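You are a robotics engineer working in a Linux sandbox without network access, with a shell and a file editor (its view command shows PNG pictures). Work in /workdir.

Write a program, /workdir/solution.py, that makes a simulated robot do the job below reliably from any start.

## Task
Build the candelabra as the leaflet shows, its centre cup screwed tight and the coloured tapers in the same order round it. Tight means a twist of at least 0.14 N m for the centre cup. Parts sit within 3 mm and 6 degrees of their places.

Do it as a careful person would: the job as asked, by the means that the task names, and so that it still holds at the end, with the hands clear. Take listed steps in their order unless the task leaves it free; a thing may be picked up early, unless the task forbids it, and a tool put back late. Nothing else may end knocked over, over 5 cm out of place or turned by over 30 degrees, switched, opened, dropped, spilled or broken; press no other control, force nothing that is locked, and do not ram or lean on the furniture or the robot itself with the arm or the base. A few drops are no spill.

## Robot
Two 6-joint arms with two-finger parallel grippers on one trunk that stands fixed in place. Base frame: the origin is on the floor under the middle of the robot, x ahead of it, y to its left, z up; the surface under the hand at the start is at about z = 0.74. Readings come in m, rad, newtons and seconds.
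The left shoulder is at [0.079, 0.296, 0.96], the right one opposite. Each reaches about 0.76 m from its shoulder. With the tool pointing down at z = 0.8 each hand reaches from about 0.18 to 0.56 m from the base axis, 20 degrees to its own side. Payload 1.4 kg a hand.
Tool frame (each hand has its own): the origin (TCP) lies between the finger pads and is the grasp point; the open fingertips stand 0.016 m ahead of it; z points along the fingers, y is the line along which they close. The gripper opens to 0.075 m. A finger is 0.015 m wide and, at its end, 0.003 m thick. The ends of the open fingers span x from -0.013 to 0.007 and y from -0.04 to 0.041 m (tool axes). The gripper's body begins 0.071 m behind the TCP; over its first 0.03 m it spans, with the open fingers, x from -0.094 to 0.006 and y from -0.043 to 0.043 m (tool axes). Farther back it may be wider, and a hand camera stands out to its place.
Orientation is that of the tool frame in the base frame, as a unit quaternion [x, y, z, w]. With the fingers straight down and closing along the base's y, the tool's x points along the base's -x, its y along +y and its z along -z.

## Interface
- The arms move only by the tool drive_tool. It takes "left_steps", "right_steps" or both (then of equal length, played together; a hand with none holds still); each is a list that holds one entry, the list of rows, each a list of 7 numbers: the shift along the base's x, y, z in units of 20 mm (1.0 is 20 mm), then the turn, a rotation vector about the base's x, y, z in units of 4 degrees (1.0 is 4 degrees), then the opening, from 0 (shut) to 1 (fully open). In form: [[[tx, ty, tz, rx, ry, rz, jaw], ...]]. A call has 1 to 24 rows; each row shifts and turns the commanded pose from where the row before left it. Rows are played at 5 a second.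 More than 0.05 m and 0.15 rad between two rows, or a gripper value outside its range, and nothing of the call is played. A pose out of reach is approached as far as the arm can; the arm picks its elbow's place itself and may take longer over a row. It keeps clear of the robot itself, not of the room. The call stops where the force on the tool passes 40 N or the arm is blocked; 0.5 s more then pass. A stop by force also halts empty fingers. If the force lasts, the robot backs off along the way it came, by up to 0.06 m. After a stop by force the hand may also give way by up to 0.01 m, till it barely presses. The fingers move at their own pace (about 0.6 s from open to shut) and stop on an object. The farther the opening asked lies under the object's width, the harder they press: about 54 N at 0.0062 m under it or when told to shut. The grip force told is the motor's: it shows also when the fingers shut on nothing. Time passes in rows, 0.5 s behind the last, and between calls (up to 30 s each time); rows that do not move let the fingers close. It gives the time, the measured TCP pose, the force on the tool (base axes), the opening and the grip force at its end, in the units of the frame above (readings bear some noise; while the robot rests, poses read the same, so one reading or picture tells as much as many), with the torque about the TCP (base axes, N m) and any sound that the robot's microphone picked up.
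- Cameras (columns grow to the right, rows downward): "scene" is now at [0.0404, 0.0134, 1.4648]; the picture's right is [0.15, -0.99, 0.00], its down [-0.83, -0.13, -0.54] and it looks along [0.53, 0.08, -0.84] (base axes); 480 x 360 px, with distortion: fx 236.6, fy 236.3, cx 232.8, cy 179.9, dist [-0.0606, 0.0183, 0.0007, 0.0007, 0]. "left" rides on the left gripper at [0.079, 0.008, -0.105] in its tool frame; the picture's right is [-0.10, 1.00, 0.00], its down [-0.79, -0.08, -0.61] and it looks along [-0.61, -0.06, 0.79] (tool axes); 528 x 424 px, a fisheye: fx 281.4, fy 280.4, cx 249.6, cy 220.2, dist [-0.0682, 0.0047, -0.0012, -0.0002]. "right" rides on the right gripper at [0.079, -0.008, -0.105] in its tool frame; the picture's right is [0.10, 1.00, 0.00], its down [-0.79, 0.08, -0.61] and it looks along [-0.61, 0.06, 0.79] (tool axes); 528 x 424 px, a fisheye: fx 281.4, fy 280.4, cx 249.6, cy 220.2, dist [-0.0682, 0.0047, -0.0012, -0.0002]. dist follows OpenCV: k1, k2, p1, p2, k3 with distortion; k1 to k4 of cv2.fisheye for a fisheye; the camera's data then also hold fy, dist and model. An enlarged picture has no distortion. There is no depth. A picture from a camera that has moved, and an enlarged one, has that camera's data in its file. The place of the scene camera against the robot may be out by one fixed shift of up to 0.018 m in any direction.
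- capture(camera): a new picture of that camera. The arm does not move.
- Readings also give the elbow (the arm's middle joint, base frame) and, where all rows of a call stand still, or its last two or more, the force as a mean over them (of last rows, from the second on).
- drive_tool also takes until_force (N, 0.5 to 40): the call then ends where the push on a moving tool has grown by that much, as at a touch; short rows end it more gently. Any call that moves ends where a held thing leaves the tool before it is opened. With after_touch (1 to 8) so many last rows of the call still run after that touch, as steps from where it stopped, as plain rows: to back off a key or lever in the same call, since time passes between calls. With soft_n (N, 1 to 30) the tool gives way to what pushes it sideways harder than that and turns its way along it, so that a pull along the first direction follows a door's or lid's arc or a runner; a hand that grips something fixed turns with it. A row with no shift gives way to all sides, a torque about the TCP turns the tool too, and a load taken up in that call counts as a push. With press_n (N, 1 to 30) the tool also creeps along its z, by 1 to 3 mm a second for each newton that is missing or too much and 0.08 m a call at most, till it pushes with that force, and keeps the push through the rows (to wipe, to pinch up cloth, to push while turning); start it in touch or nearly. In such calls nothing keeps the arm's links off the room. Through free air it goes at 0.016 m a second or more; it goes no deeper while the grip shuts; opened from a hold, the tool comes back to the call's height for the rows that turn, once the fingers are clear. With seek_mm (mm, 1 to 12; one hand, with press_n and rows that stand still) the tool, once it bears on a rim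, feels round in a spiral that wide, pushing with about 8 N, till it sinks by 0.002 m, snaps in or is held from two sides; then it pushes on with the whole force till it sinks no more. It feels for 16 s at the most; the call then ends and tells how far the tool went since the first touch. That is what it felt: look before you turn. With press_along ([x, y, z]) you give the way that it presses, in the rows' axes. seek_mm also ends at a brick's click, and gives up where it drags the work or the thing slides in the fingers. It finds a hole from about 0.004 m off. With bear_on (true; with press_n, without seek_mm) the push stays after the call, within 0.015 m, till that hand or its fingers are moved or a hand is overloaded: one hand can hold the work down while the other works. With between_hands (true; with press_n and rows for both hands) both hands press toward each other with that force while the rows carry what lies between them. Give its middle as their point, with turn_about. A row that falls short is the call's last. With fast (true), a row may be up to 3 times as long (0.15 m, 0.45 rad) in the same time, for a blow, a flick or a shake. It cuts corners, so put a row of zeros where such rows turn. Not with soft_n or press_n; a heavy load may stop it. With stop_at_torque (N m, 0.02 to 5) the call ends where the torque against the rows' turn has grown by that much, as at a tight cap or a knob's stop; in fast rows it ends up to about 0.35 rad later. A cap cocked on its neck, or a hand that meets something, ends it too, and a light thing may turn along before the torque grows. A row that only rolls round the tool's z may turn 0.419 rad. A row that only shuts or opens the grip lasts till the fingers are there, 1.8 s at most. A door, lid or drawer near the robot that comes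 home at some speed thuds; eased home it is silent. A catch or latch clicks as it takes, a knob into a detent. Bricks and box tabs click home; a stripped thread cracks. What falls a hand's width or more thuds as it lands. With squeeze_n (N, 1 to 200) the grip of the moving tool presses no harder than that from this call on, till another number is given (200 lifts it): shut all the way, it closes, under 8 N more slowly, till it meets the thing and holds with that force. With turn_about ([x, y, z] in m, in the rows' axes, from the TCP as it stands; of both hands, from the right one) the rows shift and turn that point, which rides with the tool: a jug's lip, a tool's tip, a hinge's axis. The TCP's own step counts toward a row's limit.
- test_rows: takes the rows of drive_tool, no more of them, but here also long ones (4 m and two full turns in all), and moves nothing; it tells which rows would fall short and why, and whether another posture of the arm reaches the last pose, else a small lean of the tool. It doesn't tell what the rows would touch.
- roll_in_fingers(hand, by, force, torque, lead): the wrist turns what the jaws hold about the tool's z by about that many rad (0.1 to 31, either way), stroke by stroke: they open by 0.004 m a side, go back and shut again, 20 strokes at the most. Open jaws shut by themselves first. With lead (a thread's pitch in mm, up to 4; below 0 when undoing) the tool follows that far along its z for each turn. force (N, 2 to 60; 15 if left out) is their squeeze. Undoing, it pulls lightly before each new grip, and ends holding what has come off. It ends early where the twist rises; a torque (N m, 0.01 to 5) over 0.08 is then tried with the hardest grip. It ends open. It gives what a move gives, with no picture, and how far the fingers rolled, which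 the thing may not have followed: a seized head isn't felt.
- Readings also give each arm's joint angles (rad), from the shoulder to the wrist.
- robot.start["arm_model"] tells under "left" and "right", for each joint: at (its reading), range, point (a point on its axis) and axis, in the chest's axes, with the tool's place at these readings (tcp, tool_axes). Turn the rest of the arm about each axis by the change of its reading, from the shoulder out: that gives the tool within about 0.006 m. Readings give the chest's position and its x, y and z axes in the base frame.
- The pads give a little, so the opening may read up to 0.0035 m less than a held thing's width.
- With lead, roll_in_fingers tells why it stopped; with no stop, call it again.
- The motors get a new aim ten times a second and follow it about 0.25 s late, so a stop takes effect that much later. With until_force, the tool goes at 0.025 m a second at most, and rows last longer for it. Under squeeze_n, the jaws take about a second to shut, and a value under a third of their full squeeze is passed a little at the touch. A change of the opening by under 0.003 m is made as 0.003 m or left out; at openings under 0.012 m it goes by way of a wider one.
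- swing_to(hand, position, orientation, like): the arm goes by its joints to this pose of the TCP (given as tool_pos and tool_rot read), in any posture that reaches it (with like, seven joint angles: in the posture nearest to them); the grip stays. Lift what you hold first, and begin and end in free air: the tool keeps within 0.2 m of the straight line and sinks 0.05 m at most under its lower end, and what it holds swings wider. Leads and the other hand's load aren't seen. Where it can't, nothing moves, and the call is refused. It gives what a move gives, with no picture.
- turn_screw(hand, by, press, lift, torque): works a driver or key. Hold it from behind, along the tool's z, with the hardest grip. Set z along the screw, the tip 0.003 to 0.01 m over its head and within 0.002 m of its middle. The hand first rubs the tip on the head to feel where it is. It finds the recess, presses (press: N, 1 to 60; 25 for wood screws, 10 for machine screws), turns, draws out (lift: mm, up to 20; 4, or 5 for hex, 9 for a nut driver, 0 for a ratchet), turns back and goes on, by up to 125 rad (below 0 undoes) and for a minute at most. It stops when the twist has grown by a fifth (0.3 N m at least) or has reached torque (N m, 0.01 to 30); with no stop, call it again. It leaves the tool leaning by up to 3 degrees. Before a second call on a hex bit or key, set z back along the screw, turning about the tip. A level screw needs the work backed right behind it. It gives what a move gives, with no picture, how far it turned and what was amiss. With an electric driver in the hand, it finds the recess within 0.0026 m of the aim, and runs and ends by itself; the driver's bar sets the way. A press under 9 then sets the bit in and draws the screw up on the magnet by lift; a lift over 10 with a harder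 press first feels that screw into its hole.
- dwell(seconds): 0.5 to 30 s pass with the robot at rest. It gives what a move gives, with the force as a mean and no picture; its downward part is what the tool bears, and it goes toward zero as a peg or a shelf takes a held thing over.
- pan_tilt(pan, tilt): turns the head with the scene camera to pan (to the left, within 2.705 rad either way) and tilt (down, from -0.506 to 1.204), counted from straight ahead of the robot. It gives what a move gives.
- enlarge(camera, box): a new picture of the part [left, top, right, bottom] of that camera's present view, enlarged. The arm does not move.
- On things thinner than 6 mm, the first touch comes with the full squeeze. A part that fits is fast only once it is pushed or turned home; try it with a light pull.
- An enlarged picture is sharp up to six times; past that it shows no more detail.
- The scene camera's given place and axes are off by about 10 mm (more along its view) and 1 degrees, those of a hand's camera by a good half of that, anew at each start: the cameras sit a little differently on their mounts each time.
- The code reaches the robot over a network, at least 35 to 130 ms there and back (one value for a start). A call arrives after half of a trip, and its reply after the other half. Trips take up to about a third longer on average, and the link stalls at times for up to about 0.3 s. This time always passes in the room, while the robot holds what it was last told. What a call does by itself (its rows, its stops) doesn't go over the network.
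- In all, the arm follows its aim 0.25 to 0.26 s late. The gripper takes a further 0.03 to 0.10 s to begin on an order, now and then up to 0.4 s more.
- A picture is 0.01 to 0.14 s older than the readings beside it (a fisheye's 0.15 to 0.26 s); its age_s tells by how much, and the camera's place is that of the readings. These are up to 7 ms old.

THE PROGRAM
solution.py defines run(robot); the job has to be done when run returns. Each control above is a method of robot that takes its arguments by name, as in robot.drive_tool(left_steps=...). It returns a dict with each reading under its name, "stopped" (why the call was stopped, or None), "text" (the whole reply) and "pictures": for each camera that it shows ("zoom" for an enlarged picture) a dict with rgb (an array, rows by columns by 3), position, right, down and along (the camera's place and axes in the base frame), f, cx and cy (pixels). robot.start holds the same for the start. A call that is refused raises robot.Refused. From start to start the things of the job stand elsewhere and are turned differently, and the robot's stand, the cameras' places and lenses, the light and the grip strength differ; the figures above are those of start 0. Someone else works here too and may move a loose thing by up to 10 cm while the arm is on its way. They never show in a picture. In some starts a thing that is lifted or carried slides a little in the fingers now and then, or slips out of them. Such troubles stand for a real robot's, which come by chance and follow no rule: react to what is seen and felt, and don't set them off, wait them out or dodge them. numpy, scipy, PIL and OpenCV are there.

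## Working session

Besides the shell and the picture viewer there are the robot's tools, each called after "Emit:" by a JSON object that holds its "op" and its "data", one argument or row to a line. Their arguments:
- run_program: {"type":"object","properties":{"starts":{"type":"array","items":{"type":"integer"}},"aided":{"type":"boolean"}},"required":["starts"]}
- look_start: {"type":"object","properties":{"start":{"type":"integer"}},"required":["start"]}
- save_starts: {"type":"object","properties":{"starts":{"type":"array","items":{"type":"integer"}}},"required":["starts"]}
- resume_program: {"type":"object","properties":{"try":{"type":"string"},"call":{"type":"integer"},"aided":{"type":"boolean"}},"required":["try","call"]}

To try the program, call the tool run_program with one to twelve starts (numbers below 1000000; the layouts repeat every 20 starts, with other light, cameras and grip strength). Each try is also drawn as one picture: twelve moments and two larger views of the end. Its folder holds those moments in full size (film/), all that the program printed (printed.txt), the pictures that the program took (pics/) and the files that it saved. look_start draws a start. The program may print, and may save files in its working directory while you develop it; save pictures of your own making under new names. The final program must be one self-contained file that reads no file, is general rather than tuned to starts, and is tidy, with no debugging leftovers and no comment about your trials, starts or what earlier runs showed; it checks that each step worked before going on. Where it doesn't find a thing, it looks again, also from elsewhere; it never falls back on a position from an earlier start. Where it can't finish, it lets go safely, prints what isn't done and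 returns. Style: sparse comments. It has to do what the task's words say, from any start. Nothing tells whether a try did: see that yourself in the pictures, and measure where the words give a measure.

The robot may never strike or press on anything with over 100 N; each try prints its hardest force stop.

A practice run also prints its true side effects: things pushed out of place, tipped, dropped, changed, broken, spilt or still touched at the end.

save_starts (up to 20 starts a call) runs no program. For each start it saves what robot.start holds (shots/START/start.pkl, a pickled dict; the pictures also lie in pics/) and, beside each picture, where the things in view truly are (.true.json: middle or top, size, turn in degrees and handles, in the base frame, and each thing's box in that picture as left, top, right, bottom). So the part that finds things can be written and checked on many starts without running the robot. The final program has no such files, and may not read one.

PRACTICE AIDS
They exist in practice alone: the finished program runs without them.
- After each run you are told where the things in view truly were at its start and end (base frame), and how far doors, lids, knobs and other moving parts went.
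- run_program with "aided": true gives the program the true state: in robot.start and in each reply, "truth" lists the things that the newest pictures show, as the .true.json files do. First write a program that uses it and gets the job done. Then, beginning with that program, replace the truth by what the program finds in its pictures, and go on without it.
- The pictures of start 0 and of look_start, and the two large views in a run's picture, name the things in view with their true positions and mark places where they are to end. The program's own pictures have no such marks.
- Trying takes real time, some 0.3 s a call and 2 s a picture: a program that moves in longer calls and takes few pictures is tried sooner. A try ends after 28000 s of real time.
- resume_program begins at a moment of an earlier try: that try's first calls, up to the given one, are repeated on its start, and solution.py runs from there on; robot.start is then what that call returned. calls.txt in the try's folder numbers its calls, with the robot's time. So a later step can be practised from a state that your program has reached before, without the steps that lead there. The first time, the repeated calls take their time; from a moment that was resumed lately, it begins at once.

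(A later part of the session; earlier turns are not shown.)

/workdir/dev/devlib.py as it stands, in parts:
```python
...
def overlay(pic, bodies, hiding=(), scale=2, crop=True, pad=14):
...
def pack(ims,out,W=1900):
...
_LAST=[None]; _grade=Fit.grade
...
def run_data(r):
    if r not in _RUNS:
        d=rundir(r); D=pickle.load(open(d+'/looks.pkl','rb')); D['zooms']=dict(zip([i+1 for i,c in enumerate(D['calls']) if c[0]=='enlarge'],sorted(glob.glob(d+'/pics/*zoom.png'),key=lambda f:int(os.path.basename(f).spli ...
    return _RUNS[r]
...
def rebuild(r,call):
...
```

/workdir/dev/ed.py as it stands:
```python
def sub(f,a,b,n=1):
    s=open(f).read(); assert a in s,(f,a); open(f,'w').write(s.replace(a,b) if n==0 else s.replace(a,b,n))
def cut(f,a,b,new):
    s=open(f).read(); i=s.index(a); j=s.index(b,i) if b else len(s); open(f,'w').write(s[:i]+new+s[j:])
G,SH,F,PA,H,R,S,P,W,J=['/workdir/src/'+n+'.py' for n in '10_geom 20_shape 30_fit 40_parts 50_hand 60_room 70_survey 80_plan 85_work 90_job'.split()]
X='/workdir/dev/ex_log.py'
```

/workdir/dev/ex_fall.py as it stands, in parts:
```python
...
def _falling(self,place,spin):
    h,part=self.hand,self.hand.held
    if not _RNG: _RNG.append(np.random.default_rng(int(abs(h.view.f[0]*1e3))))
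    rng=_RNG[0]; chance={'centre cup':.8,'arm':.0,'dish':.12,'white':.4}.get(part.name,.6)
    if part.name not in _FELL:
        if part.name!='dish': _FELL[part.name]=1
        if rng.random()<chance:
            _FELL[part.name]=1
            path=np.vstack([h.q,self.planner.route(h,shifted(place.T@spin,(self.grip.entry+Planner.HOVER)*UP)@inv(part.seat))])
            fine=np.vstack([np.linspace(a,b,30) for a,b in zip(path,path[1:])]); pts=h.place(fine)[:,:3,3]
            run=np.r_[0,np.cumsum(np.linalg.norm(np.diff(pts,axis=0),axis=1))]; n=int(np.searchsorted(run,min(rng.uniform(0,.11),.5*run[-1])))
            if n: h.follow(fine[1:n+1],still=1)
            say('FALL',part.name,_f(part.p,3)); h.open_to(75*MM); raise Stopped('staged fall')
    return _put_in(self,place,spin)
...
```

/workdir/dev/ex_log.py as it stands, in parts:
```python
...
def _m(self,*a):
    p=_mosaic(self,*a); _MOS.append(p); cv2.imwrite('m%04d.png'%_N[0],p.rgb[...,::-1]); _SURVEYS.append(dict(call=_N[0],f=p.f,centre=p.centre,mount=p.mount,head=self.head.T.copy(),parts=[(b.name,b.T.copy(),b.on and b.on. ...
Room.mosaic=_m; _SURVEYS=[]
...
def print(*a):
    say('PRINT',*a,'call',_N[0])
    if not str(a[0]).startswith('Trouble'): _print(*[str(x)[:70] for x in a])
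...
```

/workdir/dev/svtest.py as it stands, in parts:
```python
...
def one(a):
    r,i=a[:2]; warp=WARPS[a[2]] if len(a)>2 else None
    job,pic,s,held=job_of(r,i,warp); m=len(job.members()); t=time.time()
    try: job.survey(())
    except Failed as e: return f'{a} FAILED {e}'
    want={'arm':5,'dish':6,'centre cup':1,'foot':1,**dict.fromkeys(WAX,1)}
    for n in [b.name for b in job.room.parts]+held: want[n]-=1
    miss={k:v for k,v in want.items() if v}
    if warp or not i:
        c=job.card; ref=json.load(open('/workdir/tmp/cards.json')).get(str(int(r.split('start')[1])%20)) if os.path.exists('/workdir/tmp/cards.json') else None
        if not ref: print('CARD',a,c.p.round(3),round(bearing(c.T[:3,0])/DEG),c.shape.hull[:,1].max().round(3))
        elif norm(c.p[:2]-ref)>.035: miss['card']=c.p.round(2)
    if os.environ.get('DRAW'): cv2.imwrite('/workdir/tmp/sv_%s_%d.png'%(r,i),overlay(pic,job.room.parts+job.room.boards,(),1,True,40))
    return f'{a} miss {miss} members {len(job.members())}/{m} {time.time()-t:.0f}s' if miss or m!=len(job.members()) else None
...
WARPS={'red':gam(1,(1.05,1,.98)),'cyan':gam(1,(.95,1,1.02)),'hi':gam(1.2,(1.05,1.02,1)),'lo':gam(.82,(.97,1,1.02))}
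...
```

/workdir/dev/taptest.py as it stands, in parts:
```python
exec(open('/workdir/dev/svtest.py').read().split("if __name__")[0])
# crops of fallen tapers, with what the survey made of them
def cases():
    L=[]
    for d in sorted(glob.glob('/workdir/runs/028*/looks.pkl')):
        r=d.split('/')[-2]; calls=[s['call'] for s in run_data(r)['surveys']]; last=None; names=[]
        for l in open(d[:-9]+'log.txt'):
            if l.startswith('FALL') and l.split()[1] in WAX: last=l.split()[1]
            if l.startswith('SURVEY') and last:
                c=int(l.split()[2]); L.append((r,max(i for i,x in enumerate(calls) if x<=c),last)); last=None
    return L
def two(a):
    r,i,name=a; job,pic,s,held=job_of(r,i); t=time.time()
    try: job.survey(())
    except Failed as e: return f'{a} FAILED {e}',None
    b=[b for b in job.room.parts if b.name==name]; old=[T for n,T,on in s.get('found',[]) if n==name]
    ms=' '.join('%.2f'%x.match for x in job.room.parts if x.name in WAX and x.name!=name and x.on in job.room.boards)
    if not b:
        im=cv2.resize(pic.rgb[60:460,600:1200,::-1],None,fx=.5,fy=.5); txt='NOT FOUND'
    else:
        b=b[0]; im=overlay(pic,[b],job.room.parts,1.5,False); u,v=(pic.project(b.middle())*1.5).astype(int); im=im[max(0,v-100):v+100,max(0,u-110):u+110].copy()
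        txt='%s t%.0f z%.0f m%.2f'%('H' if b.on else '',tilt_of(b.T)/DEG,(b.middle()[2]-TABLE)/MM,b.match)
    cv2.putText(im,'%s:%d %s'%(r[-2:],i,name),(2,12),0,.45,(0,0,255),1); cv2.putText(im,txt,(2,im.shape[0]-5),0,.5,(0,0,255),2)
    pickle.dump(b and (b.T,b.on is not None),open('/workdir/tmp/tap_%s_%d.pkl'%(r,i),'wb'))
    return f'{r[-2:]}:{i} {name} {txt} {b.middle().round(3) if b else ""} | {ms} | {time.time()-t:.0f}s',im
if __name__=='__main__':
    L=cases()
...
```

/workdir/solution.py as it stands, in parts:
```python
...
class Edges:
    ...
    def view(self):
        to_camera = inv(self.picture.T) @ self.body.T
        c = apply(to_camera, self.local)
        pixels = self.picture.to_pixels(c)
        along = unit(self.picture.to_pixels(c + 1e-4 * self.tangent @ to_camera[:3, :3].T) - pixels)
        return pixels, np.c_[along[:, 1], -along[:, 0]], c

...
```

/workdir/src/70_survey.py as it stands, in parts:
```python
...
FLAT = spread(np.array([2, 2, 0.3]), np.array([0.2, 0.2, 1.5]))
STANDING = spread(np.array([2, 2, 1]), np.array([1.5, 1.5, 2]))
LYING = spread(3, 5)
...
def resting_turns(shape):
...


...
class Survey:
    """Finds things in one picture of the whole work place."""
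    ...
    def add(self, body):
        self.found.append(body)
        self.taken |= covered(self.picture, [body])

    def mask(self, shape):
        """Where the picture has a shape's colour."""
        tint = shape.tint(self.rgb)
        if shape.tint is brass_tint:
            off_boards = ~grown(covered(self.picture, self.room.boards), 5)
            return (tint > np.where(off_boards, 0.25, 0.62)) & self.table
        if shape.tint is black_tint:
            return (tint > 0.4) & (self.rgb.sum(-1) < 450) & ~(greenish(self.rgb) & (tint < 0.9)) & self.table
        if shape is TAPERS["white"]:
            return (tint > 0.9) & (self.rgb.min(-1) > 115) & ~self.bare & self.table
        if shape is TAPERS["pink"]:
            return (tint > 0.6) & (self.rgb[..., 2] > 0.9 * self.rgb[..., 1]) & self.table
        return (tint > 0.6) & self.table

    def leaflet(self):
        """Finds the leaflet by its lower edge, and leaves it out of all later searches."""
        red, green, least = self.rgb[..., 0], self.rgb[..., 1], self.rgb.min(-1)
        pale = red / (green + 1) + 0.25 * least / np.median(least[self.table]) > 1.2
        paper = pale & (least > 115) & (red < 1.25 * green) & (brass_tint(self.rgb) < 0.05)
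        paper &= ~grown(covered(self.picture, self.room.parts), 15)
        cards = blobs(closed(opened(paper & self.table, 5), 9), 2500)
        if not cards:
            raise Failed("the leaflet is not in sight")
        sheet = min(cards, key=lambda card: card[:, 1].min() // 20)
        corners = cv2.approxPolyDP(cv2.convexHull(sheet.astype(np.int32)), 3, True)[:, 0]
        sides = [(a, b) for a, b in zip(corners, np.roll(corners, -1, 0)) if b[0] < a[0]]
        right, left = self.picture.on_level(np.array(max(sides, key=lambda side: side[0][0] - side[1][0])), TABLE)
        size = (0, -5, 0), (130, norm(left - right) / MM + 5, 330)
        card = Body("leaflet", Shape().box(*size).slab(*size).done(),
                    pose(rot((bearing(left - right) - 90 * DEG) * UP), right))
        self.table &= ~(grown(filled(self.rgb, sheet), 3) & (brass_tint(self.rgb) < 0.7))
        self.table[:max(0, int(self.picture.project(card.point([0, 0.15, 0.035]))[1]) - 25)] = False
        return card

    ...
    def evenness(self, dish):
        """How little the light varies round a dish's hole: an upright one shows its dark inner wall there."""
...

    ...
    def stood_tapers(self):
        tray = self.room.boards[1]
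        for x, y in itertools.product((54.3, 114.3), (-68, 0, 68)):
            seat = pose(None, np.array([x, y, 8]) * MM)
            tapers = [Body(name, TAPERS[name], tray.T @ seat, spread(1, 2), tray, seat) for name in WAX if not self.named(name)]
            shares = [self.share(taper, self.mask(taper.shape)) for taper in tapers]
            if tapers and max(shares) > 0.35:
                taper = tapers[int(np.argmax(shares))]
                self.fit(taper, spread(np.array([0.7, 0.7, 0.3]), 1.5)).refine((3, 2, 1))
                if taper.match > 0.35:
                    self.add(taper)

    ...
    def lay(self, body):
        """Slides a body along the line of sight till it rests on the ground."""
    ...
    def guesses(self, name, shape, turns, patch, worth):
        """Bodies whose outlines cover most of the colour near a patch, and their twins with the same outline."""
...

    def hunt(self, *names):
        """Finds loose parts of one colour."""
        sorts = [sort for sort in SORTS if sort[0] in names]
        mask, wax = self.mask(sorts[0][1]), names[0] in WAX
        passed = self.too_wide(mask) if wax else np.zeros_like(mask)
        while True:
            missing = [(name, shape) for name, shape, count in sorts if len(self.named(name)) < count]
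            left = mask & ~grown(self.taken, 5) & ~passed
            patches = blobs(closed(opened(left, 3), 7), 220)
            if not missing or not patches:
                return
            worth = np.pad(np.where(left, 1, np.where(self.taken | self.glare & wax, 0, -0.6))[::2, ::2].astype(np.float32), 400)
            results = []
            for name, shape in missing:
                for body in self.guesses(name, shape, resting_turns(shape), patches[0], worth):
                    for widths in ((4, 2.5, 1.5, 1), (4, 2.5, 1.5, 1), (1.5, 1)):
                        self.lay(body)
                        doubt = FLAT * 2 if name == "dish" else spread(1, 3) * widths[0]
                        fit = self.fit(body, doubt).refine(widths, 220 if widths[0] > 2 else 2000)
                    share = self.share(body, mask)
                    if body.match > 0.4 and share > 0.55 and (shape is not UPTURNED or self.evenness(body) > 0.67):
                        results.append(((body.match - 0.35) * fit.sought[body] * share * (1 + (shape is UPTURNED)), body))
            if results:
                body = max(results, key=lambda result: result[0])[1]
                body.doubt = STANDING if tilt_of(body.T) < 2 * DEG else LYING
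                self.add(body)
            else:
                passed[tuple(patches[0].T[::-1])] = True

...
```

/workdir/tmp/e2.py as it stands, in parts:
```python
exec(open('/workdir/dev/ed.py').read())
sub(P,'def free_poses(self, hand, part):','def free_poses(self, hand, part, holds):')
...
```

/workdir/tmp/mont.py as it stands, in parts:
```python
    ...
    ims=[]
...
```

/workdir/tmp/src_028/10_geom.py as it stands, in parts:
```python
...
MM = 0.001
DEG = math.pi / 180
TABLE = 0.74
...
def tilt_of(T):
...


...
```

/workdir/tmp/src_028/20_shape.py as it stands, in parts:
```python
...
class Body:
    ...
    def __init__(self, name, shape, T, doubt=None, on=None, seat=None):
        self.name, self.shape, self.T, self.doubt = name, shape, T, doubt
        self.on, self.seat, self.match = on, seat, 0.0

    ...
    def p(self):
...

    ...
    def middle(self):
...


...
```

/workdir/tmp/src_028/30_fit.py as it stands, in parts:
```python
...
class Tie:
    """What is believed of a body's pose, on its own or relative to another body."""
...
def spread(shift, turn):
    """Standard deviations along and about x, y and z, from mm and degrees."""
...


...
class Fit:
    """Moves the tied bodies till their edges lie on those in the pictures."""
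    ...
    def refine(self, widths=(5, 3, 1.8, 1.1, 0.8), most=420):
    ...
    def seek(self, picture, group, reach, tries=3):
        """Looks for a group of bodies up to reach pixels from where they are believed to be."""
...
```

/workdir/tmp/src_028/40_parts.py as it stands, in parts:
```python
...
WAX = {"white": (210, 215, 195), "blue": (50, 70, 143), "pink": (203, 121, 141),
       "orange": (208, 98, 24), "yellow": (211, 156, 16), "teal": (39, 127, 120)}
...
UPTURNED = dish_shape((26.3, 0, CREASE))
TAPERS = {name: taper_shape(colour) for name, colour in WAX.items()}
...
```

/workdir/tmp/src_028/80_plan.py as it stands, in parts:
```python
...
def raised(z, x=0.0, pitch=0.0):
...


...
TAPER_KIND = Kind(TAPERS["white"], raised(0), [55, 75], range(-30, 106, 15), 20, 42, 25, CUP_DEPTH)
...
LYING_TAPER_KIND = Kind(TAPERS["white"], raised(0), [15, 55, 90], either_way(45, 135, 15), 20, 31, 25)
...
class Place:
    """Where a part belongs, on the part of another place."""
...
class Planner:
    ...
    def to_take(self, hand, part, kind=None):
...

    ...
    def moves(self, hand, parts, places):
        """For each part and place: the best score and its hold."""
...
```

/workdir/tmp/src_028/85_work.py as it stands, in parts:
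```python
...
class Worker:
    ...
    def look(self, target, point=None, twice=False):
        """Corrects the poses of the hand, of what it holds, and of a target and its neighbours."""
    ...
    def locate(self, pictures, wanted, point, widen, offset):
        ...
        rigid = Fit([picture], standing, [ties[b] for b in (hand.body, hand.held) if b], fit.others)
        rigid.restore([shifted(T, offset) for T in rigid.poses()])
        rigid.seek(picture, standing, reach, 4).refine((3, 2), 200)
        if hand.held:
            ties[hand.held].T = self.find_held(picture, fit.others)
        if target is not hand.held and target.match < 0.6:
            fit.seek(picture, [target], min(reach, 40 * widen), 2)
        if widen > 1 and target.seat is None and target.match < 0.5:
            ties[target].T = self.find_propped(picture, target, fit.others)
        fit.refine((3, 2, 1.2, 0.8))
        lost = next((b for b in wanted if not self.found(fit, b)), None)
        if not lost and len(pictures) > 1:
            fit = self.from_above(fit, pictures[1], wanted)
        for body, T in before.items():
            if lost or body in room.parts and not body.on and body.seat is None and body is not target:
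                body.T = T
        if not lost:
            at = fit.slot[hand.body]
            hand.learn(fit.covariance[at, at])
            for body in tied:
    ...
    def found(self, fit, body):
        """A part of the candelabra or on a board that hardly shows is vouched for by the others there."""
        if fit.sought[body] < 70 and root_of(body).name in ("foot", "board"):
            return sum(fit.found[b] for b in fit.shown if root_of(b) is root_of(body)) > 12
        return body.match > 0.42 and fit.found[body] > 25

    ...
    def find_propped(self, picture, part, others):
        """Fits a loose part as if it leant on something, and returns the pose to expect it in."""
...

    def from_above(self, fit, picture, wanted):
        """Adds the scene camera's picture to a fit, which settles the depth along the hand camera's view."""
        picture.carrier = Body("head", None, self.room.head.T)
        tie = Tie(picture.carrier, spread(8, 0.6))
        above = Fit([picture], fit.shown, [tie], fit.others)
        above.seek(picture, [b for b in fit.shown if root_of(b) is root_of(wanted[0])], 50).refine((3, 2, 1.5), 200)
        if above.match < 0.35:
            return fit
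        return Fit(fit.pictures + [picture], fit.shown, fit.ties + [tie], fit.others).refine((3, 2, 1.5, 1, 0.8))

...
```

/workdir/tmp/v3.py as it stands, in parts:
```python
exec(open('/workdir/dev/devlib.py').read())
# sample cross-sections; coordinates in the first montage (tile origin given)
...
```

View /workdir/tmp/a.png

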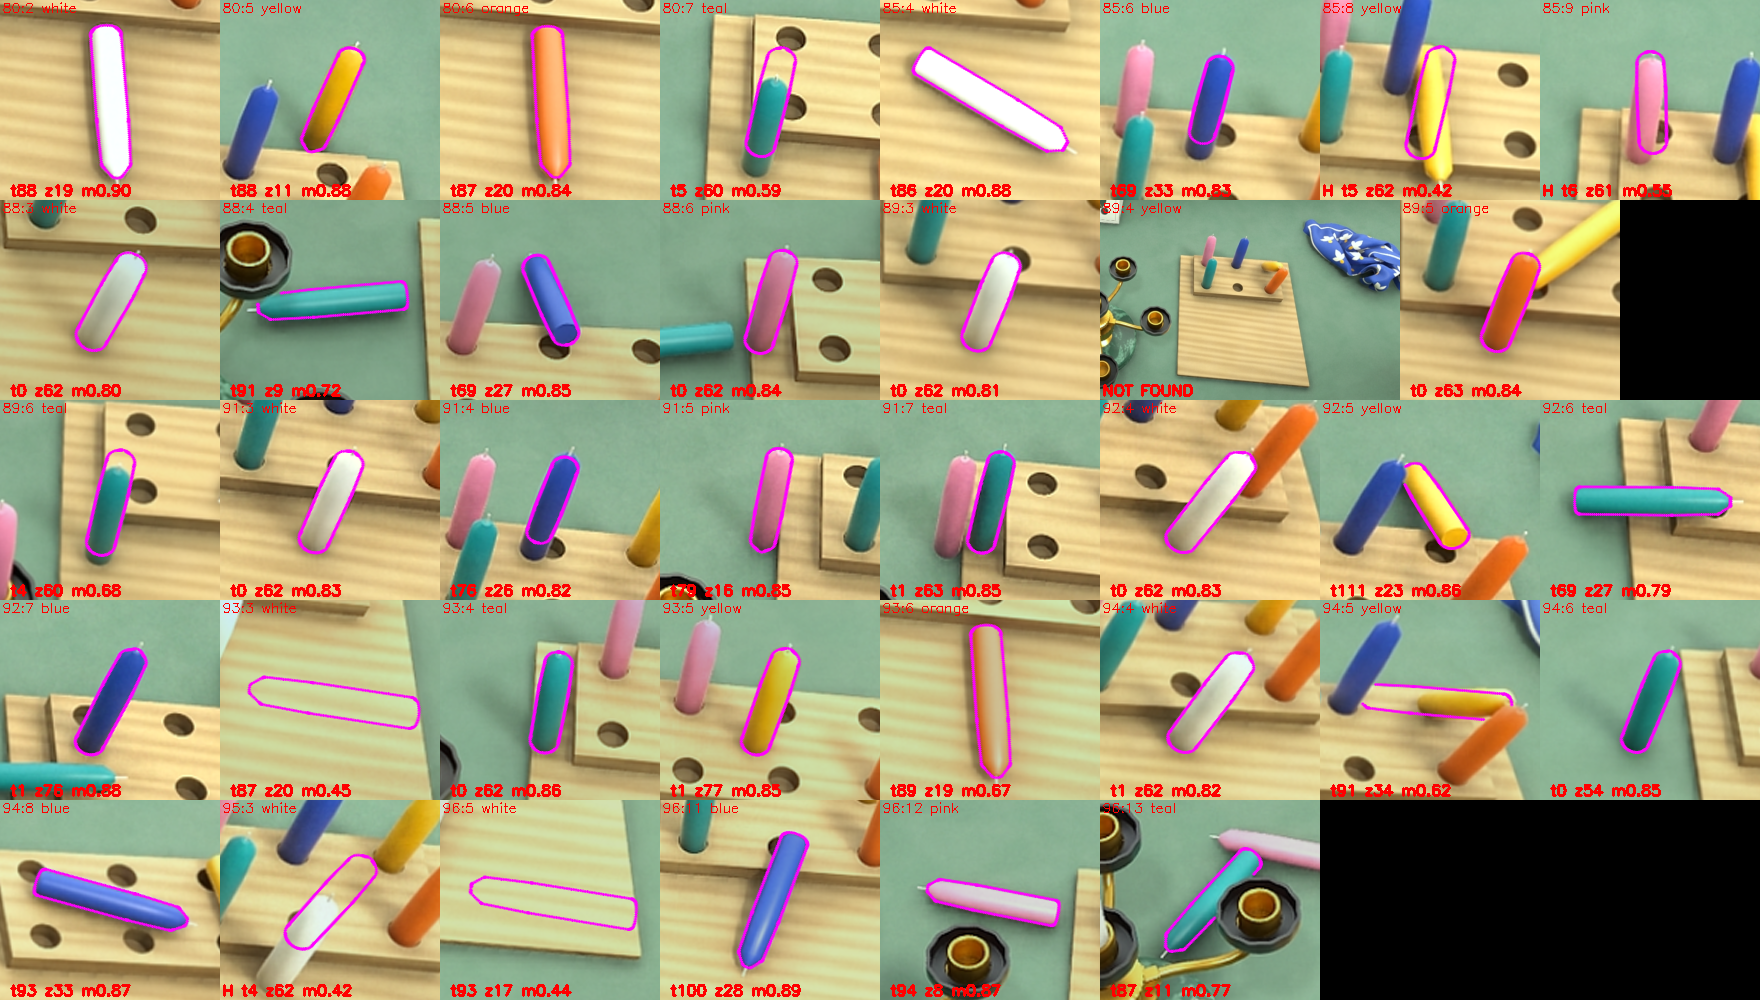

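```bash
cd /workdir; grep -n -A26 "def seek" src/30_fit.py | cut -d- -f2-; cat > tmp/e1.py <<'E'
exec(open('/workdir/dev/ed.py').read())
cut(S,'        if shape is TAPERS["white"]:','    def leaflet(','''        bluish = self.rgb[..., 2] > 0.82 * self.rgb[..., 1]
        if shape is TAPERS["white"]:
            return (tint > 0.9) & (self.rgb.min(-1) > 115) & bluish & ~self.bare & self.table
        return (tint > 0.6) & (bluish | (shape is not TAPERS["pink"])) & self.table

''')
sub(S,'if taper.match > 0.35:','if taper.match > 0.6:')
cut(S,'            results = []\n            for name, shape in missing:','            if results:','''            results = [(self.rate(body, mask), body) for name, shape in missing
                       for body in self.guesses(name, shape, resting_turns(shape), patches[0], worth)]
            results = [body for score, body in sorted(results, key=lambda result: -result[0]) if score]
''')
sub(S,'''                body = max(results, key=lambda result: result[0])[1]
''','''                body = results[0]
                body.rivals = [rival.T for rival in results[1:] if wax]
''')
sub(S,'    def hunt(self, *names):','''    def rate(self, body, mask):
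        """Fits a guess at a loose part, and tells how much speaks for it."""
        wax = body.name in WAX
        if wax:
            self.lay(body)
            self.fit(body, LYING).seek(self.picture, [body], 20, 3)
        for widths in ((4, 2.5, 1.5, 1), (4, 2.5, 1.5, 1), (1.5, 1)):
            self.lay(body)
            doubt = FLAT * 2 if body.name == "dish" else spread(1, 3) * widths[0]
            fit = self.fit(body, doubt).refine(widths, 220 if widths[0] > 2 else 2000)
        share = self.share(body, mask)
        if body.match < (0.55 if wax else 0.4) or share < 0.55 or body.shape is UPTURNED and self.evenness(body) < 0.67:
            return 0
        odds = 2 if body.shape is UPTURNED else 1.25 if wax and tilt_of(body.T) < 3 * DEG else 1
        return (body.match - 0.35) * fit.sought[body] * share * odds

    def hunt(self, *names):''')
sub(SH,'self.on, self.seat, self.match = on, seat, 0.0','self.on, self.seat, self.match, self.rivals = on, seat, 0.0, []')
sub('/workdir/dev/taptest.py',"m%.2f'%('H' if b.on else '',tilt_of(b.T)/DEG,(b.middle()[2]-TABLE)/MM,b.match)","m%.2f r%s'%('H' if b.on else '',tilt_of(b.T)/DEG,(b.middle()[2]-TABLE)/MM,b.match,sorted({int(tilt_of(T)/DEG/10+.5) for T in b.rivals}))")
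sub('/workdir/dev/taptest.py',"(b.T,b.on is not None)","(b.T,b.on is not None,b.rivals)")
E
python3 tmp/e1.py; time python3 dev/taptest.py | cut -d'|' -f1 | paste - - | cut -c1-170
```

```text
271:    def seek(self, picture, group, reach, tries=3):
        """Looks for a group of bodies up to reach pixels from where they are believed to be."""
        self.trace(260)
        wanted = [e for e in self.edges if e.picture is picture and e.body in group]
        if not wanted:
            return self
        steps = np.arange(-int(reach / 2), int(reach / 2) + 1)
        shifts = np.dstack(np.meshgrid(steps, steps))
        score = sum(e.votes(shifts) for e in wanted) * np.exp(-0.9 * (shifts ** 2).sum(-1) / reach ** 2)
        peaks = peaks_of(score.astype(np.float32), tries, 7)
        moves = [2.0 * shifts[tuple(k)] for k in peaks if score[tuple(k)] >= 0.72 * score[tuple(peaks[0])]]
        start, results = self.poses(), []
        steady = [e for e in self.edges if e.body not in group and e.body.match > 0.55]
        for move in moves + [np.zeros(2)] * all(norm(move) > 5 for move in moves):
            self.restore(start)
            self.edges = wanted + steady
            for edges in self.edges:
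                edges.pixels, edges.normals, _ = edges.view()
                edges.offsets = edges.normals @ move[:, None] * (edges in wanted)
                edges.strengths = np.full(edges.offsets.shape, 1.0)
            self.descend(reach, 8)
            self.refine((5, 3, 1.6), 200)
            results.append((self.merit(), self.poses()))
        self.restore(max(results, key=lambda r: r[0])[1])
        return self

    def evidence(self, body):
80:2 white  t88 z19 m0.90 r[9] [ 0.404 -0.172  0.759] 	80:5 yellow  t0 z54 m0.86 r[0, 9] [ 0.597 -0.225  0.794] 
80:6 orange  t87 z20 m0.84 r[9] [ 0.405 -0.163  0.76 ] 	80:7 teal  t0 z62 m0.87 r[] [ 0.45  -0.069  0.802] 
85:4 white  t86 z20 m0.88 r[9] [ 0.406 -0.15   0.76 ] 	85:6 blue  t0 z77 m0.88 r[0, 8, 11] [ 0.534 -0.095  0.817] 
85:8 yellow  t89 z35 m0.83 r[9] [ 0.503 -0.118  0.775] 	85:9 pink  t0 z77 m0.86 r[0, 8, 10, 11] [ 0.527 -0.031  0.817] 
88:3 white  t0 z62 m0.79 r[0, 10] [ 0.416 -0.188  0.802] 	88:4 teal  t90 z10 m0.72 r[8, 9] [ 0.504 -0.033  0.75 ] 
88:5 blue  t69 z27 m0.85 r[11] [ 0.605 -0.223  0.767] 	88:6 pink  t0 z62 m0.84 r[0, 9, 10] [ 0.512 -0.107  0.802] 
89:3 white  t0 z62 m0.81 r[8] [ 0.444 -0.142  0.802] 	89:4 yellow NOT FOUND  
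89:5 orange  t0 z63 m0.84 r[0, 9] [ 0.465 -0.144  0.803] 	89:6 teal  t0 z62 m0.86 r[] [ 0.457 -0.072  0.802] 
91:3 white  t0 z62 m0.83 r[8] [ 0.488 -0.188  0.802] 	91:4 blue  t1 z77 m0.87 r[0, 8, 10] [ 0.598 -0.2    0.817] 
91:5 pink  t1 z54 m0.85 r[0, 10] [ 0.557 -0.076  0.794] 	91:7 teal  t1 z63 m0.86 r[0, 8, 9] [ 0.556 -0.101  0.803] 
92:4 white  t0 z62 m0.83 r[0, 8, 9] [ 0.505 -0.348  0.802] 	92:5 yellow  t111 z23 m0.86 r[7, 11] [ 0.658 -0.401  0.763] 
92:6 teal  t69 z27 m0.80 r[7, 11] [ 0.547 -0.217  0.767] 	92:7 blue  t1 z77 m0.88 r[0, 9, 11] [ 0.582 -0.259  0.817] 
93:3 white  t0 z62 m0.78 r[0, 9] [ 0.42  -0.139  0.802] 	93:4 teal  t0 z62 m0.86 r[9] [ 0.494 -0.048  0.802] 
93:5 yellow  t1 z77 m0.85 r[0, 8, 10] [ 0.525 -0.145  0.817] 	93:6 orange  t89 z19 m0.66 r[9] [ 0.411 -0.162  0.759] 
94:4 white  t1 z62 m0.82 r[0, 10] [ 0.51  -0.337  0.802] 	94:5 yellow  t90 z34 m0.63 r[9] [ 0.611 -0.394  0.774] 
94:6 teal  t0 z54 m0.84 r[0, 8, 9] [ 0.546 -0.175  0.794] 	94:8 blue  t93 z33 m0.87 r[9, 10] [ 0.577 -0.322  0.773] 
95:3 white  t0 z62 m0.82 r[0, 10] [ 0.438 -0.257  0.802] 	96:5 white  t88 z20 m0.89 r[1, 9] [ 0.459 -0.101  0.76 ] 
96:11 blue  t100 z28 m0.89 r[1, 8, 10] [ 0.499 -0.102  0.768] 	96:12 pink  t94 z8 m0.87 r[9, 10] [0.597 0.082 0.748] 
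96:13 teal  t87 z11 m0.77 r[9] [0.542 0.131 0.751] 	
real	1m23.343s
user	2m38.078s
sys	0m2.743s
```

View /workdir/tmp/a.png

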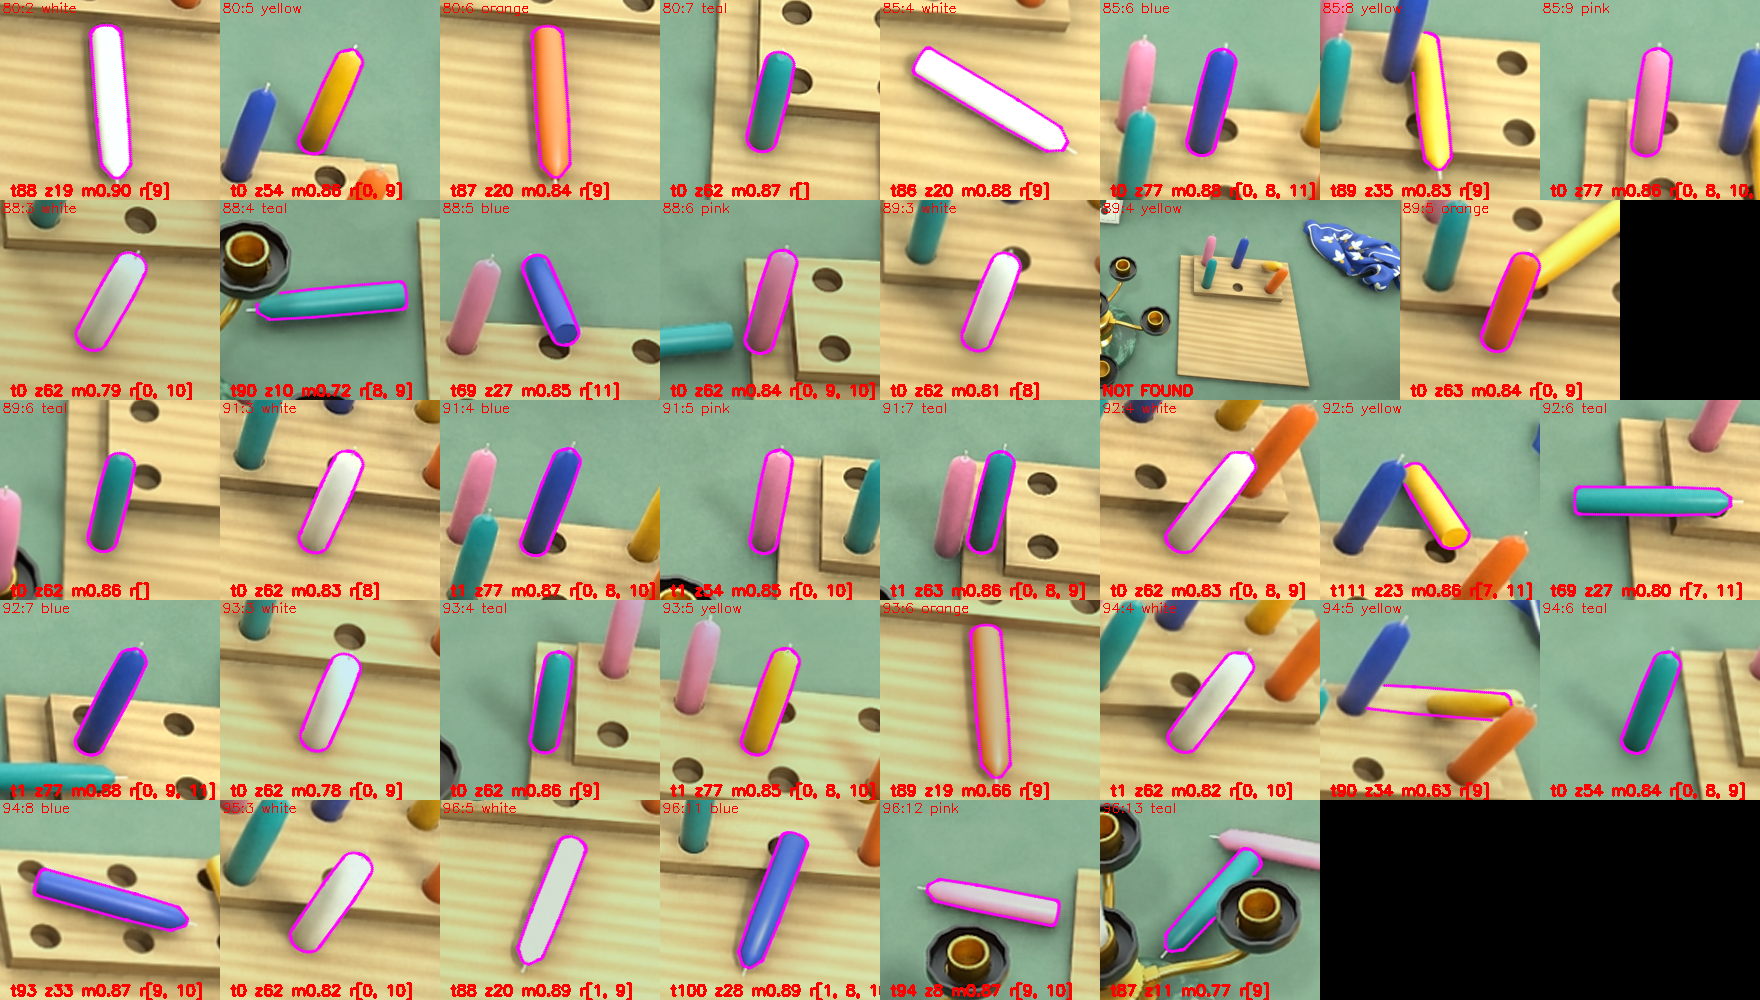

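```bash
cd /workdir; cat > tmp/e1.py <<'E'
exec(open('/workdir/dev/ed.py').read())
cut(S,'            results = [(self.rate(body, mask), body)','            else:\n                passed','''            results = [(self.rate(body, mask), body) for name, shape in missing
                       for body in self.guesses(name, shape, resting_turns(shape), patches[0], worth)]
            score, body = max(results, key=lambda result: result[0], default=(0, None))
            if score:
                body.doubt = STANDING if tilt_of(body.T) < 2 * DEG else LYING
                self.add(body)
''')
sub(SH,'self.on, self.seat, self.match, self.rivals = on, seat, 0.0, []','self.on, self.seat, self.match = on, seat, 0.0')
T='/workdir/dev/taptest.py'
sub(T," r%s'%('H' if b.on else '',tilt_of(b.T)/DEG,(b.middle()[2]-TABLE)/MM,b.match,sorted({int(tilt_of(T)/DEG/10+.5) for T in b.rivals}))","'%('H' if b.on else '',tilt_of(b.T)/DEG,(b.middle()[2]-TABLE)/MM,b.match)")
sub(T,"(b.T,b.on is not None,b.rivals)","(b.T,b.on is not None)")
sub(T,"    cv2.putText(im,'%s:%d %s'","""    if b and os.environ.get('PLAN'):
        for w in job.workers: w.hand.calibrated=True
        empty=[job.white] if name=='white' else [Place(name,p.base,p.seat) for p in job.tapers if not p.part][-1:]
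        sc=max(job.planner.moves(w.hand,[b],empty)[0].max() for w in job.workers); tk=max(job.planner.to_take(w.hand,b,k).max() for w in job.workers for k in [TAPER_KIND,LYING_TAPER_KIND])
        txt+=' move %.2f take %.2f'%(sc,tk)
    cv2.putText(im,'%s:%d %s'""")
sub(T,"if __name__=='__main__':","""if os.environ.get('RATE'):
    _rate=Survey.rate
    def _r(self,b,m):
        s=_rate(self,b,m)
        if b.name in WAX: print('  ',b.name,'t%.0f z%.0f m%.2f share %.2f score %.0f'%(tilt_of(b.T)/DEG,(b.middle()[2]-TABLE)/MM,b.match,self.share(b,m),s),b.middle().round(3))
        return s
    Survey.rate=_r
if __name__=='__main__':""")
E
python3 tmp/e1.py; RATE=1 python3 dev/taptest.py 88:5; RATE=1 python3 dev/taptest.py 92:5;  PLAN=1 python3 dev/taptest.py | cut -d'[' -f1 | paste - - | cut -c1-170
```

```text
   blue t110 z23 m0.86 share 0.88 score 93 [ 0.614 -0.223  0.763]
   blue t69 z27 m0.85 share 0.89 score 95 [ 0.605 -0.223  0.767]
   blue t5 z75 m0.23 share 0.41 score 0 [ 0.556 -0.191  0.815]
   blue t86 z37 m0.33 share 0.10 score 0 [ 0.555 -0.221  0.777]
   teal t91 z9 m0.72 share 0.96 score 65 [ 0.505 -0.033  0.749]
   teal t88 z12 m0.68 share 0.94 score 54 [ 0.504 -0.035  0.752]
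   teal t91 z9 m0.72 share 0.96 score 65 [ 0.505 -0.033  0.749]
   teal t84 z14 m0.68 share 0.93 score 50 [ 0.502 -0.033  0.754]
88:5 blue  t69 z27 m0.85 [ 0.605 -0.223  0.767] | 0.87 0.85 | 5s
   yellow t69 z27 m0.85 share 0.74 score 73 [ 0.649 -0.401  0.767]
   yellow t111 z23 m0.86 share 0.75 score 78 [ 0.658 -0.401  0.763]
   yellow t111 z23 m0.86 share 0.75 score 78 [ 0.658 -0.401  0.763]
   yellow t91 z34 m0.37 share 0.26 score 0 [ 0.618 -0.39   0.774]
   yellow t4 z78 m0.26 share 0.12 score 0 [ 0.61  -0.349  0.818]
   yellow t5 z75 m0.28 share 0.14 score 0 [ 0.624 -0.412  0.815]
92:5 yellow  t111 z23 m0.86 [ 0.658 -0.401  0.763] | 0.88 0.87 0.87 0.86 | 5s
80:2 white  t88 z19 m0.90 move 0.09 take 1.00 	80:5 yellow  t0 z54 m0.86 move 0.97 take 1.00 
80:6 orange  t87 z20 m0.84 move 0.00 take 1.00 	80:7 teal  t0 z62 m0.87 move 1.00 take 1.00 
85:4 white  t86 z20 m0.88 move 0.00 take 1.00 	85:6 blue  t0 z77 m0.88 move 0.93 take 1.00 
85:8 yellow  t89 z35 m0.83 move 0.00 take 0.48 	85:9 pink  t0 z77 m0.86 move 1.00 take 1.00 
88:3 white  t0 z62 m0.79 move 1.00 take 1.00 	88:4 teal  t90 z10 m0.72 move 0.00 take 0.12 
88:5 blue  t69 z27 m0.85 move 0.30 take 0.79 	88:6 pink  t0 z62 m0.84 move 1.00 take 1.00 
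89:3 white  t0 z62 m0.81 move 0.97 take 1.00 	89:4 yellow NOT FOUND  | 0.73 0.88 0.86 0.85 | 4s
89:5 orange  t0 z63 m0.84 move 1.00 take 1.00 	89:6 teal  t0 z62 m0.86 move 0.97 take 1.00 
91:3 white  t0 z62 m0.83 move 0.97 take 1.00 	91:4 blue  t1 z77 m0.87 move 1.00 take 1.00 
91:5 pink  t1 z54 m0.85 move 1.00 take 1.00 	91:7 teal  t1 z63 m0.86 move 0.97 take 1.00 
92:4 white  t0 z62 m0.83 move 1.00 take 1.00 	92:5 yellow  t111 z23 m0.86 move 0.00 take 0.24 
92:6 teal  t69 z27 m0.80 move 0.41 take 1.00 	92:7 blue  t1 z77 m0.88 move 0.97 take 1.00 
93:3 white  t0 z62 m0.78 move 1.00 take 1.00 	93:4 teal  t0 z62 m0.86 move 0.98 take 1.00 
93:5 yellow  t1 z77 m0.85 move 1.00 take 1.00 	93:6 orange  t89 z19 m0.66 move 0.00 take 1.00 
94:4 white  t1 z62 m0.82 move 0.97 take 1.00 	94:5 yellow  t90 z34 m0.63 move 0.00 take 0.00 
94:6 teal  t0 z54 m0.84 move 1.00 take 1.00 	94:8 blue  t93 z33 m0.87 move 0.00 take 0.08 
95:3 white  t0 z62 m0.82 move 1.00 take 1.00 	96:5 white  t88 z20 m0.89 move 0.00 take 1.00 
96:11 blue  t100 z28 m0.89 move 0.00 take 1.00 	96:12 pink  t94 z8 m0.87 move 0.00 take 0.12 
96:13 teal  t87 z11 m0.77 move 0.00 take 0.00 	
```

```bash
cd /workdir; cat > tmp/e1.py <<'E'
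exec(open('/workdir/dev/ed.py').read())
sub(W,'''            ties[target].T = self.find_propped(picture, target, fit.others)
''','''            ties[target].T = self.find_propped(picture, target, fit.others)
        if target.name in WAX and target.seat is None and tilt_of(target.T) > 45 * DEG and self.turned_round(picture, target, fit.others):
            ties[target].T = target.T
''')
sub(W,'''    def from_above(self''','''    def turned_round(self, picture, taper, others):
        """Turns a lying taper end for end if it fits better so, and tells whether it did."""
        kept, evidence = taper.T, []
        for taper.T in (kept, kept @ raised(104, 0, 180)):
            evidence.append(Fit([picture], [taper], [Tie(taper, LYING)], others).seek(picture, [taper], 20, 2).evidence(taper))
        better = evidence[1] > 1.04 * abs(evidence[0]) + 3
        taper.T = taper.T if better else kept
        return better

    def from_above(self''')
E
python3 tmp/e1.py; cat > tmp/t5.py <<'E'
exec(open('/workdir/dev/devlib.py').read())
from multiprocessing import Pool
_ev=Fit.evidence; EV=[]
def _e(self,b): r=_ev(self,b); EV.append(r); return r
Fit.evidence=_e
L=[]
for d in sorted(glob.glob('/workdir/runs/028*/looks.pkl')):
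    r=d.split('/')[-2]; seen=set()
    for rec in run_data(r)['looks']:
        n,T,db,on,seat=rec['state'][rec['target']]
        key=(n,tuple((T[:2,3]*30).round()))
        if n in WAX and seat is None and tilt_of(T)>45*DEG and not(n=='blue' and T[1,3]<-.37) and key not in seen: seen.add(key); L.append((r,rec['call']))
def one(a):
    out=[]; ims=[]
    for flip in (0,1):
        w,t,rec=rebuild(*a)
        if flip: t.T=t.T@raised(104,0,180)
        z=t.T[:3,2].copy(); EV.clear(); ok=1
        try: w.look(t)
        except Failed: ok=0
        out.append('%s ok%d m%.2f %s %s'%(t.name,ok,t.match,'FLIP' if z@t.T[:3,2]<0 else 'same',np.round(EV[-2:])))
        if not flip: im=overlay(_LAST[0].pictures[0],[t],(),1,True,20); im=cv2.resize(im,None,fx=170/max(im.shape[:2]),fy=170/max(im.shape[:2]),interpolation=cv2.INTER_AREA); cv2.putText(im,'%s:%d'%(a[0][-2:],a[1]),(2,12),0,.45,(0,0,255),1)
    return '%s:%d was %d | '%(a[0][-2:],a[1],rec['ok'])+' | '.join(out),im
with Pool(2) as p: out=p.map(one,L,1)
print('\n'.join(o[0] for o in out)); pack([o[1] for o in out],'/workdir/tmp/a.png',1500)
E
time python3 tmp/t5.py
```

```text
80:587 was 1 | white ok1 m0.85 same [105.  87.] | white ok1 m0.84 FLIP [ 63. 102.]
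80:822 was 0 | yellow ok1 m0.42 FLIP [-6. 11.] | yellow ok0 m0.40 same [15. 12.]
85:620 was 1 | white ok1 m0.84 same [108.  81.] | white ok1 m0.86 FLIP [68. 99.]
85:740 was 1 | blue ok1 m0.65 same [69. 71.] | blue ok1 m0.58 same [58. 45.]
85:882 was 1 | pink ok1 m0.46 FLIP [27. 32.] | pink ok1 m0.42 same [29. 24.]
88:891 was 1 | teal ok1 m0.79 same [98. 68.] | teal ok1 m0.74 FLIP [63. 86.]
88:915 was 0 | teal ok0 m0.31 same [6. 5.] | teal ok0 m0.36 same [ 0. 10.]
88:938 was 1 | teal ok1 m0.81 same [103.  55.] | teal ok1 m0.81 FLIP [ 56. 102.]
88:962 was 1 | teal ok1 m0.83 same [104.  69.] | teal ok1 m0.83 FLIP [ 72. 105.]
89:742 was 0 | teal ok0 m0.08 same [-42. -44.] | teal ok0 m0.08 same [-42. -36.]
91:930 was 1 | pink ok1 m0.44 same [19.  9.] | pink ok1 m0.87 same [109.  92.]
91:945 was 1 | pink ok1 m0.86 same [114.  88.] | pink ok1 m0.86 FLIP [ 88. 114.]
91:969 was 1 | pink ok1 m0.87 same [115.  92.] | pink ok1 m0.81 FLIP [ 92. 106.]
92:826 was 1 | teal ok1 m0.84 same [113.  83.] | teal ok1 m0.85 FLIP [ 84. 110.]
92:828 was 1 | teal ok1 m0.84 same [105.  80.] | teal ok1 m0.83 FLIP [ 87. 103.]
94:732 was 1 | teal ok1 m0.43 FLIP [26. 30.] | teal ok1 m0.43 same [28. 28.]
96:772 was 1 | white ok1 m0.84 same [106.  88.] | white ok1 m0.84 FLIP [ 69. 102.]
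96:796 was 0 | white ok0 m0.34 same [7. 2.] | white ok0 m0.30 same [4. 5.]
96:1017 was 0 | blue ok0 m0.40 same [16. 26.] | blue ok1 m0.43 FLIP [20. 26.]
96:1027 was 1 | pink ok1 m0.70 same [82. 68.] | pink ok1 m0.71 FLIP [50. 85.]
real	0m38.008s
user	1m10.293s
sys	0m1.223s
```

View /workdir/tmp/a.png

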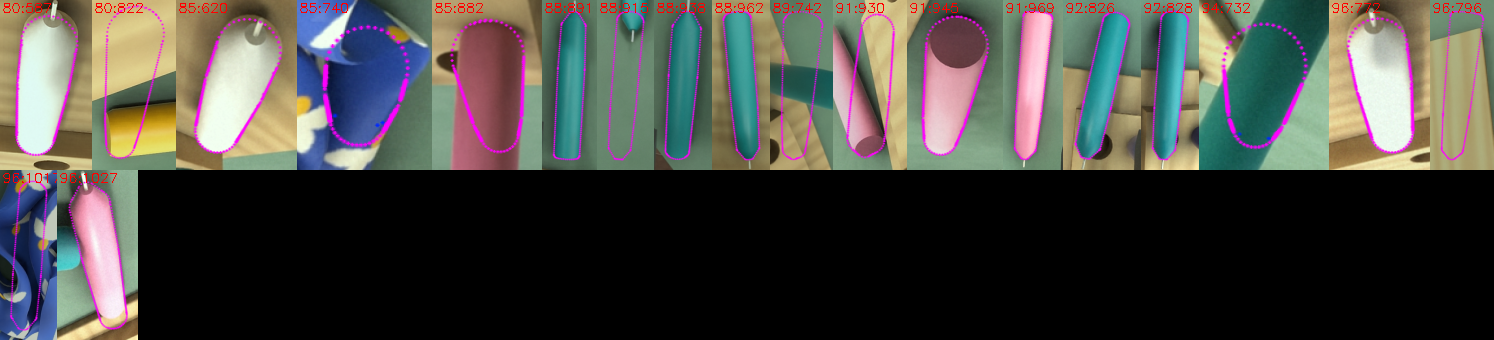

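```bash
cd /workdir; cat > tmp/e1.py <<'E'
exec(open('/workdir/dev/ed.py').read())
sub(W,'return body.match > 0.42 and fit.found[body] > 25','return body.match > (0.52 if body.name in WAX and not body.on else 0.42) and fit.found[body] > 25')
sub(X,'_MOS.append(p);','_MOS[:]=[p];')
sub('/workdir/dev/svtest.py',"    if warp or not i:\n","    if not i:\n        m=[b.match*(b.on is not None) for b in job.room.parts if b.name in WAX]\n        if min(m)<.74: miss['stood']=np.round(m,2)\n    if warp or not i:\n")
sub('/workdir/dev/svtest.py',"miss['stood']=np.round(m,2)","miss['stood']=np.round(m0,2)")
sub('/workdir/dev/svtest.py',"        m=[b.match*(b.on is not None) for b in job.room.parts if b.name in WAX]\n        if min(m)<","        m0=[b.match*(b.on is not None) for b in job.room.parts if b.name in WAX]\n        if min(m0)<")
E
python3 tmp/e1.py; ls runs/*/looks.pkl | cut -d/ -f2 | cut -d_ -f1 | uniq -c | paste -s; cat > tmp/t6.py <<'E'
exec(open('/workdir/dev/svtest.py').read().split("if __name__")[0])
rs=[d.split('/')[-2] for d in sorted(glob.glob('/workdir/runs/02*/looks.pkl'))]
rs=list({r.split('start')[1]:r for r in rs}.values())[-44:]
L=[(r,0) for r in rs]+[(r,0,w) for r,w in zip(rs,itertools.cycle(WARPS))]
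with Pool(2) as p: out=[o for o in p.map(one,L,1) if o]
print(len(L),'surveys');print('\n'.join(out))
E
time python3 tmp/t6.py | cut -c1-200
```

```text
      1 008	      1 009	      2 010	      2 011	      2 012	      4 014	      8 016	      2 017	     12 018	     12 019	      4 023	     12 024	     12 025	     10 028
CARD ('024_start79', 0) [0.711 0.16  0.74 ] -7 0.425
CARD ('025_start72', 0) [ 0.729 -0.063  0.74 ] 3 0.405
CARD ('028_start92', 0) [ 0.743 -0.076  0.74 ] 2 0.427
CARD ('024_start79', 0, 'lo') [0.712 0.16  0.74 ] -7 0.423
CARD ('028_start92', 0, 'red') [ 0.743 -0.075  0.74 ] 2 0.427
CARD ('024_start77', 0) [ 0.658 -0.016  0.74 ] -1 0.393
CARD ('025_start75', 0) [0.624 0.055 0.74 ] -11 0.418
CARD ('025_start78', 0) [ 0.803 -0.044  0.74 ] 8 0.424
CARD ('028_start95', 0) [0.629 0.058 0.74 ] -11 0.414
CARD ('024_start77', 0, 'hi') [ 0.659 -0.016  0.74 ] -2 0.427
CARD ('025_start72', 0, 'cyan') [ 0.729 -0.062  0.74 ] 3 0.419
CARD ('025_start75', 0, 'lo') [0.625 0.059 0.74 ] -11 0.413
CARD ('025_start78', 0, 'red') [ 0.802 -0.043  0.74 ] 8 0.423
CARD ('028_start95', 0, 'lo') [0.63  0.048 0.74 ] -11 0.423
74 surveys
('023_start5', 0) miss {'card': array([0.61, 0.3 , 0.74])} members 0/0 5s
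('024_start1050', 0) miss {'stood': array([0.85, 0.72, 0.87, 0.81, 0.86, 0.82])} members 0/0 6s
('024_start69', 0) miss {'card': array([0.67, 0.11, 0.74])} members 0/0 6s
('024_start74', 0) miss {'card': array([0.7 , 0.03, 0.74])} members 0/0 7s
('025_start73', 0) miss {'card': array([0.63, 0.17, 0.74])} members 0/0 6s
('025_start82', 0) miss {'card': array([0.7 , 0.11, 0.74])} members 0/0 5s
('028_start89', 0) miss {'card': array([0.68, 0.13, 0.74])} members 0/0 5s
('028_start94', 0) miss {'card': array([0.7 , 0.03, 0.74])} members 0/0 7s
('023_start5', 0, 'lo') miss {'card': array([0.61, 0.27, 0.74])} members 0/0 5s
('024_start69', 0, 'lo') miss {'card': array([0.67, 0.12, 0.74])} members 0/0 5s
('024_start74', 0, 'red') miss {'card': array([0.7 , 0.03, 0.74])} members 0/0 7s
('025_start73', 0, 'hi') miss {'card': array([0.63, 0.17, 0.74])} members 0/0 6s
('028_start89', 0, 'hi') miss {'card': array([0.68, 0.11, 0.74])} members 0/0 5s
('028_start94', 0, 'hi') miss {'card': array([0.7 , 0.03, 0.74])} members 0/0 6s
real	3m15.627s
user	6m16.199s
sys	0m3.868s
```

```bash
cd /workdir; python3 - <<'E'
exec(open('/workdir/dev/ed.py').read())
f='/workdir/dev/ex_fall.py'
sub(f,"int(abs(h.view.f[0]*1e3))","int(abs(h.q.sum()*1e6))")
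sub(f,"{'centre cup':.8,'arm':.0,'dish':.12,'white':.4}.get(part.name,.6)","{'centre cup':1,'arm':.0,'dish':.05,'white':.5}.get(part.name,.45)")
E
cat dev/build.py; time python3 dev/smoke.py 5 2>&1 | tail -3; python3 dev/build.py dev/ex_log.py dev/ex_fall.py; wc -l solution.py
```

```text
import glob,sys
src=[open(f).read().strip('\n') for f in sorted(glob.glob('/workdir/src/*.py'))]
extra=[open(f).read() for f in sys.argv[1:]]
open('/workdir/solution.py','w').write('\n\n\n'.join(src+extra)+'\n')
5 76s sim 803 calls 426 [0.35   0.1601] F0 La6:3 La2:10 La3:5 La1:6 La2:10 Lc3:10 Ld0:8 Rd3:10 Rd3:6 Rd2:9 Ld3:8 Ld3:6 Lw4:10 Rb4:10 Ro6:9 Ry3:10 Rt3:10 Lp4:10  ['The candelabra is built.'] [10.3  5.   2.7] 
2688 solution.py
real	1m17.058s
user	1m16.470s
sys	0m0.094s
```

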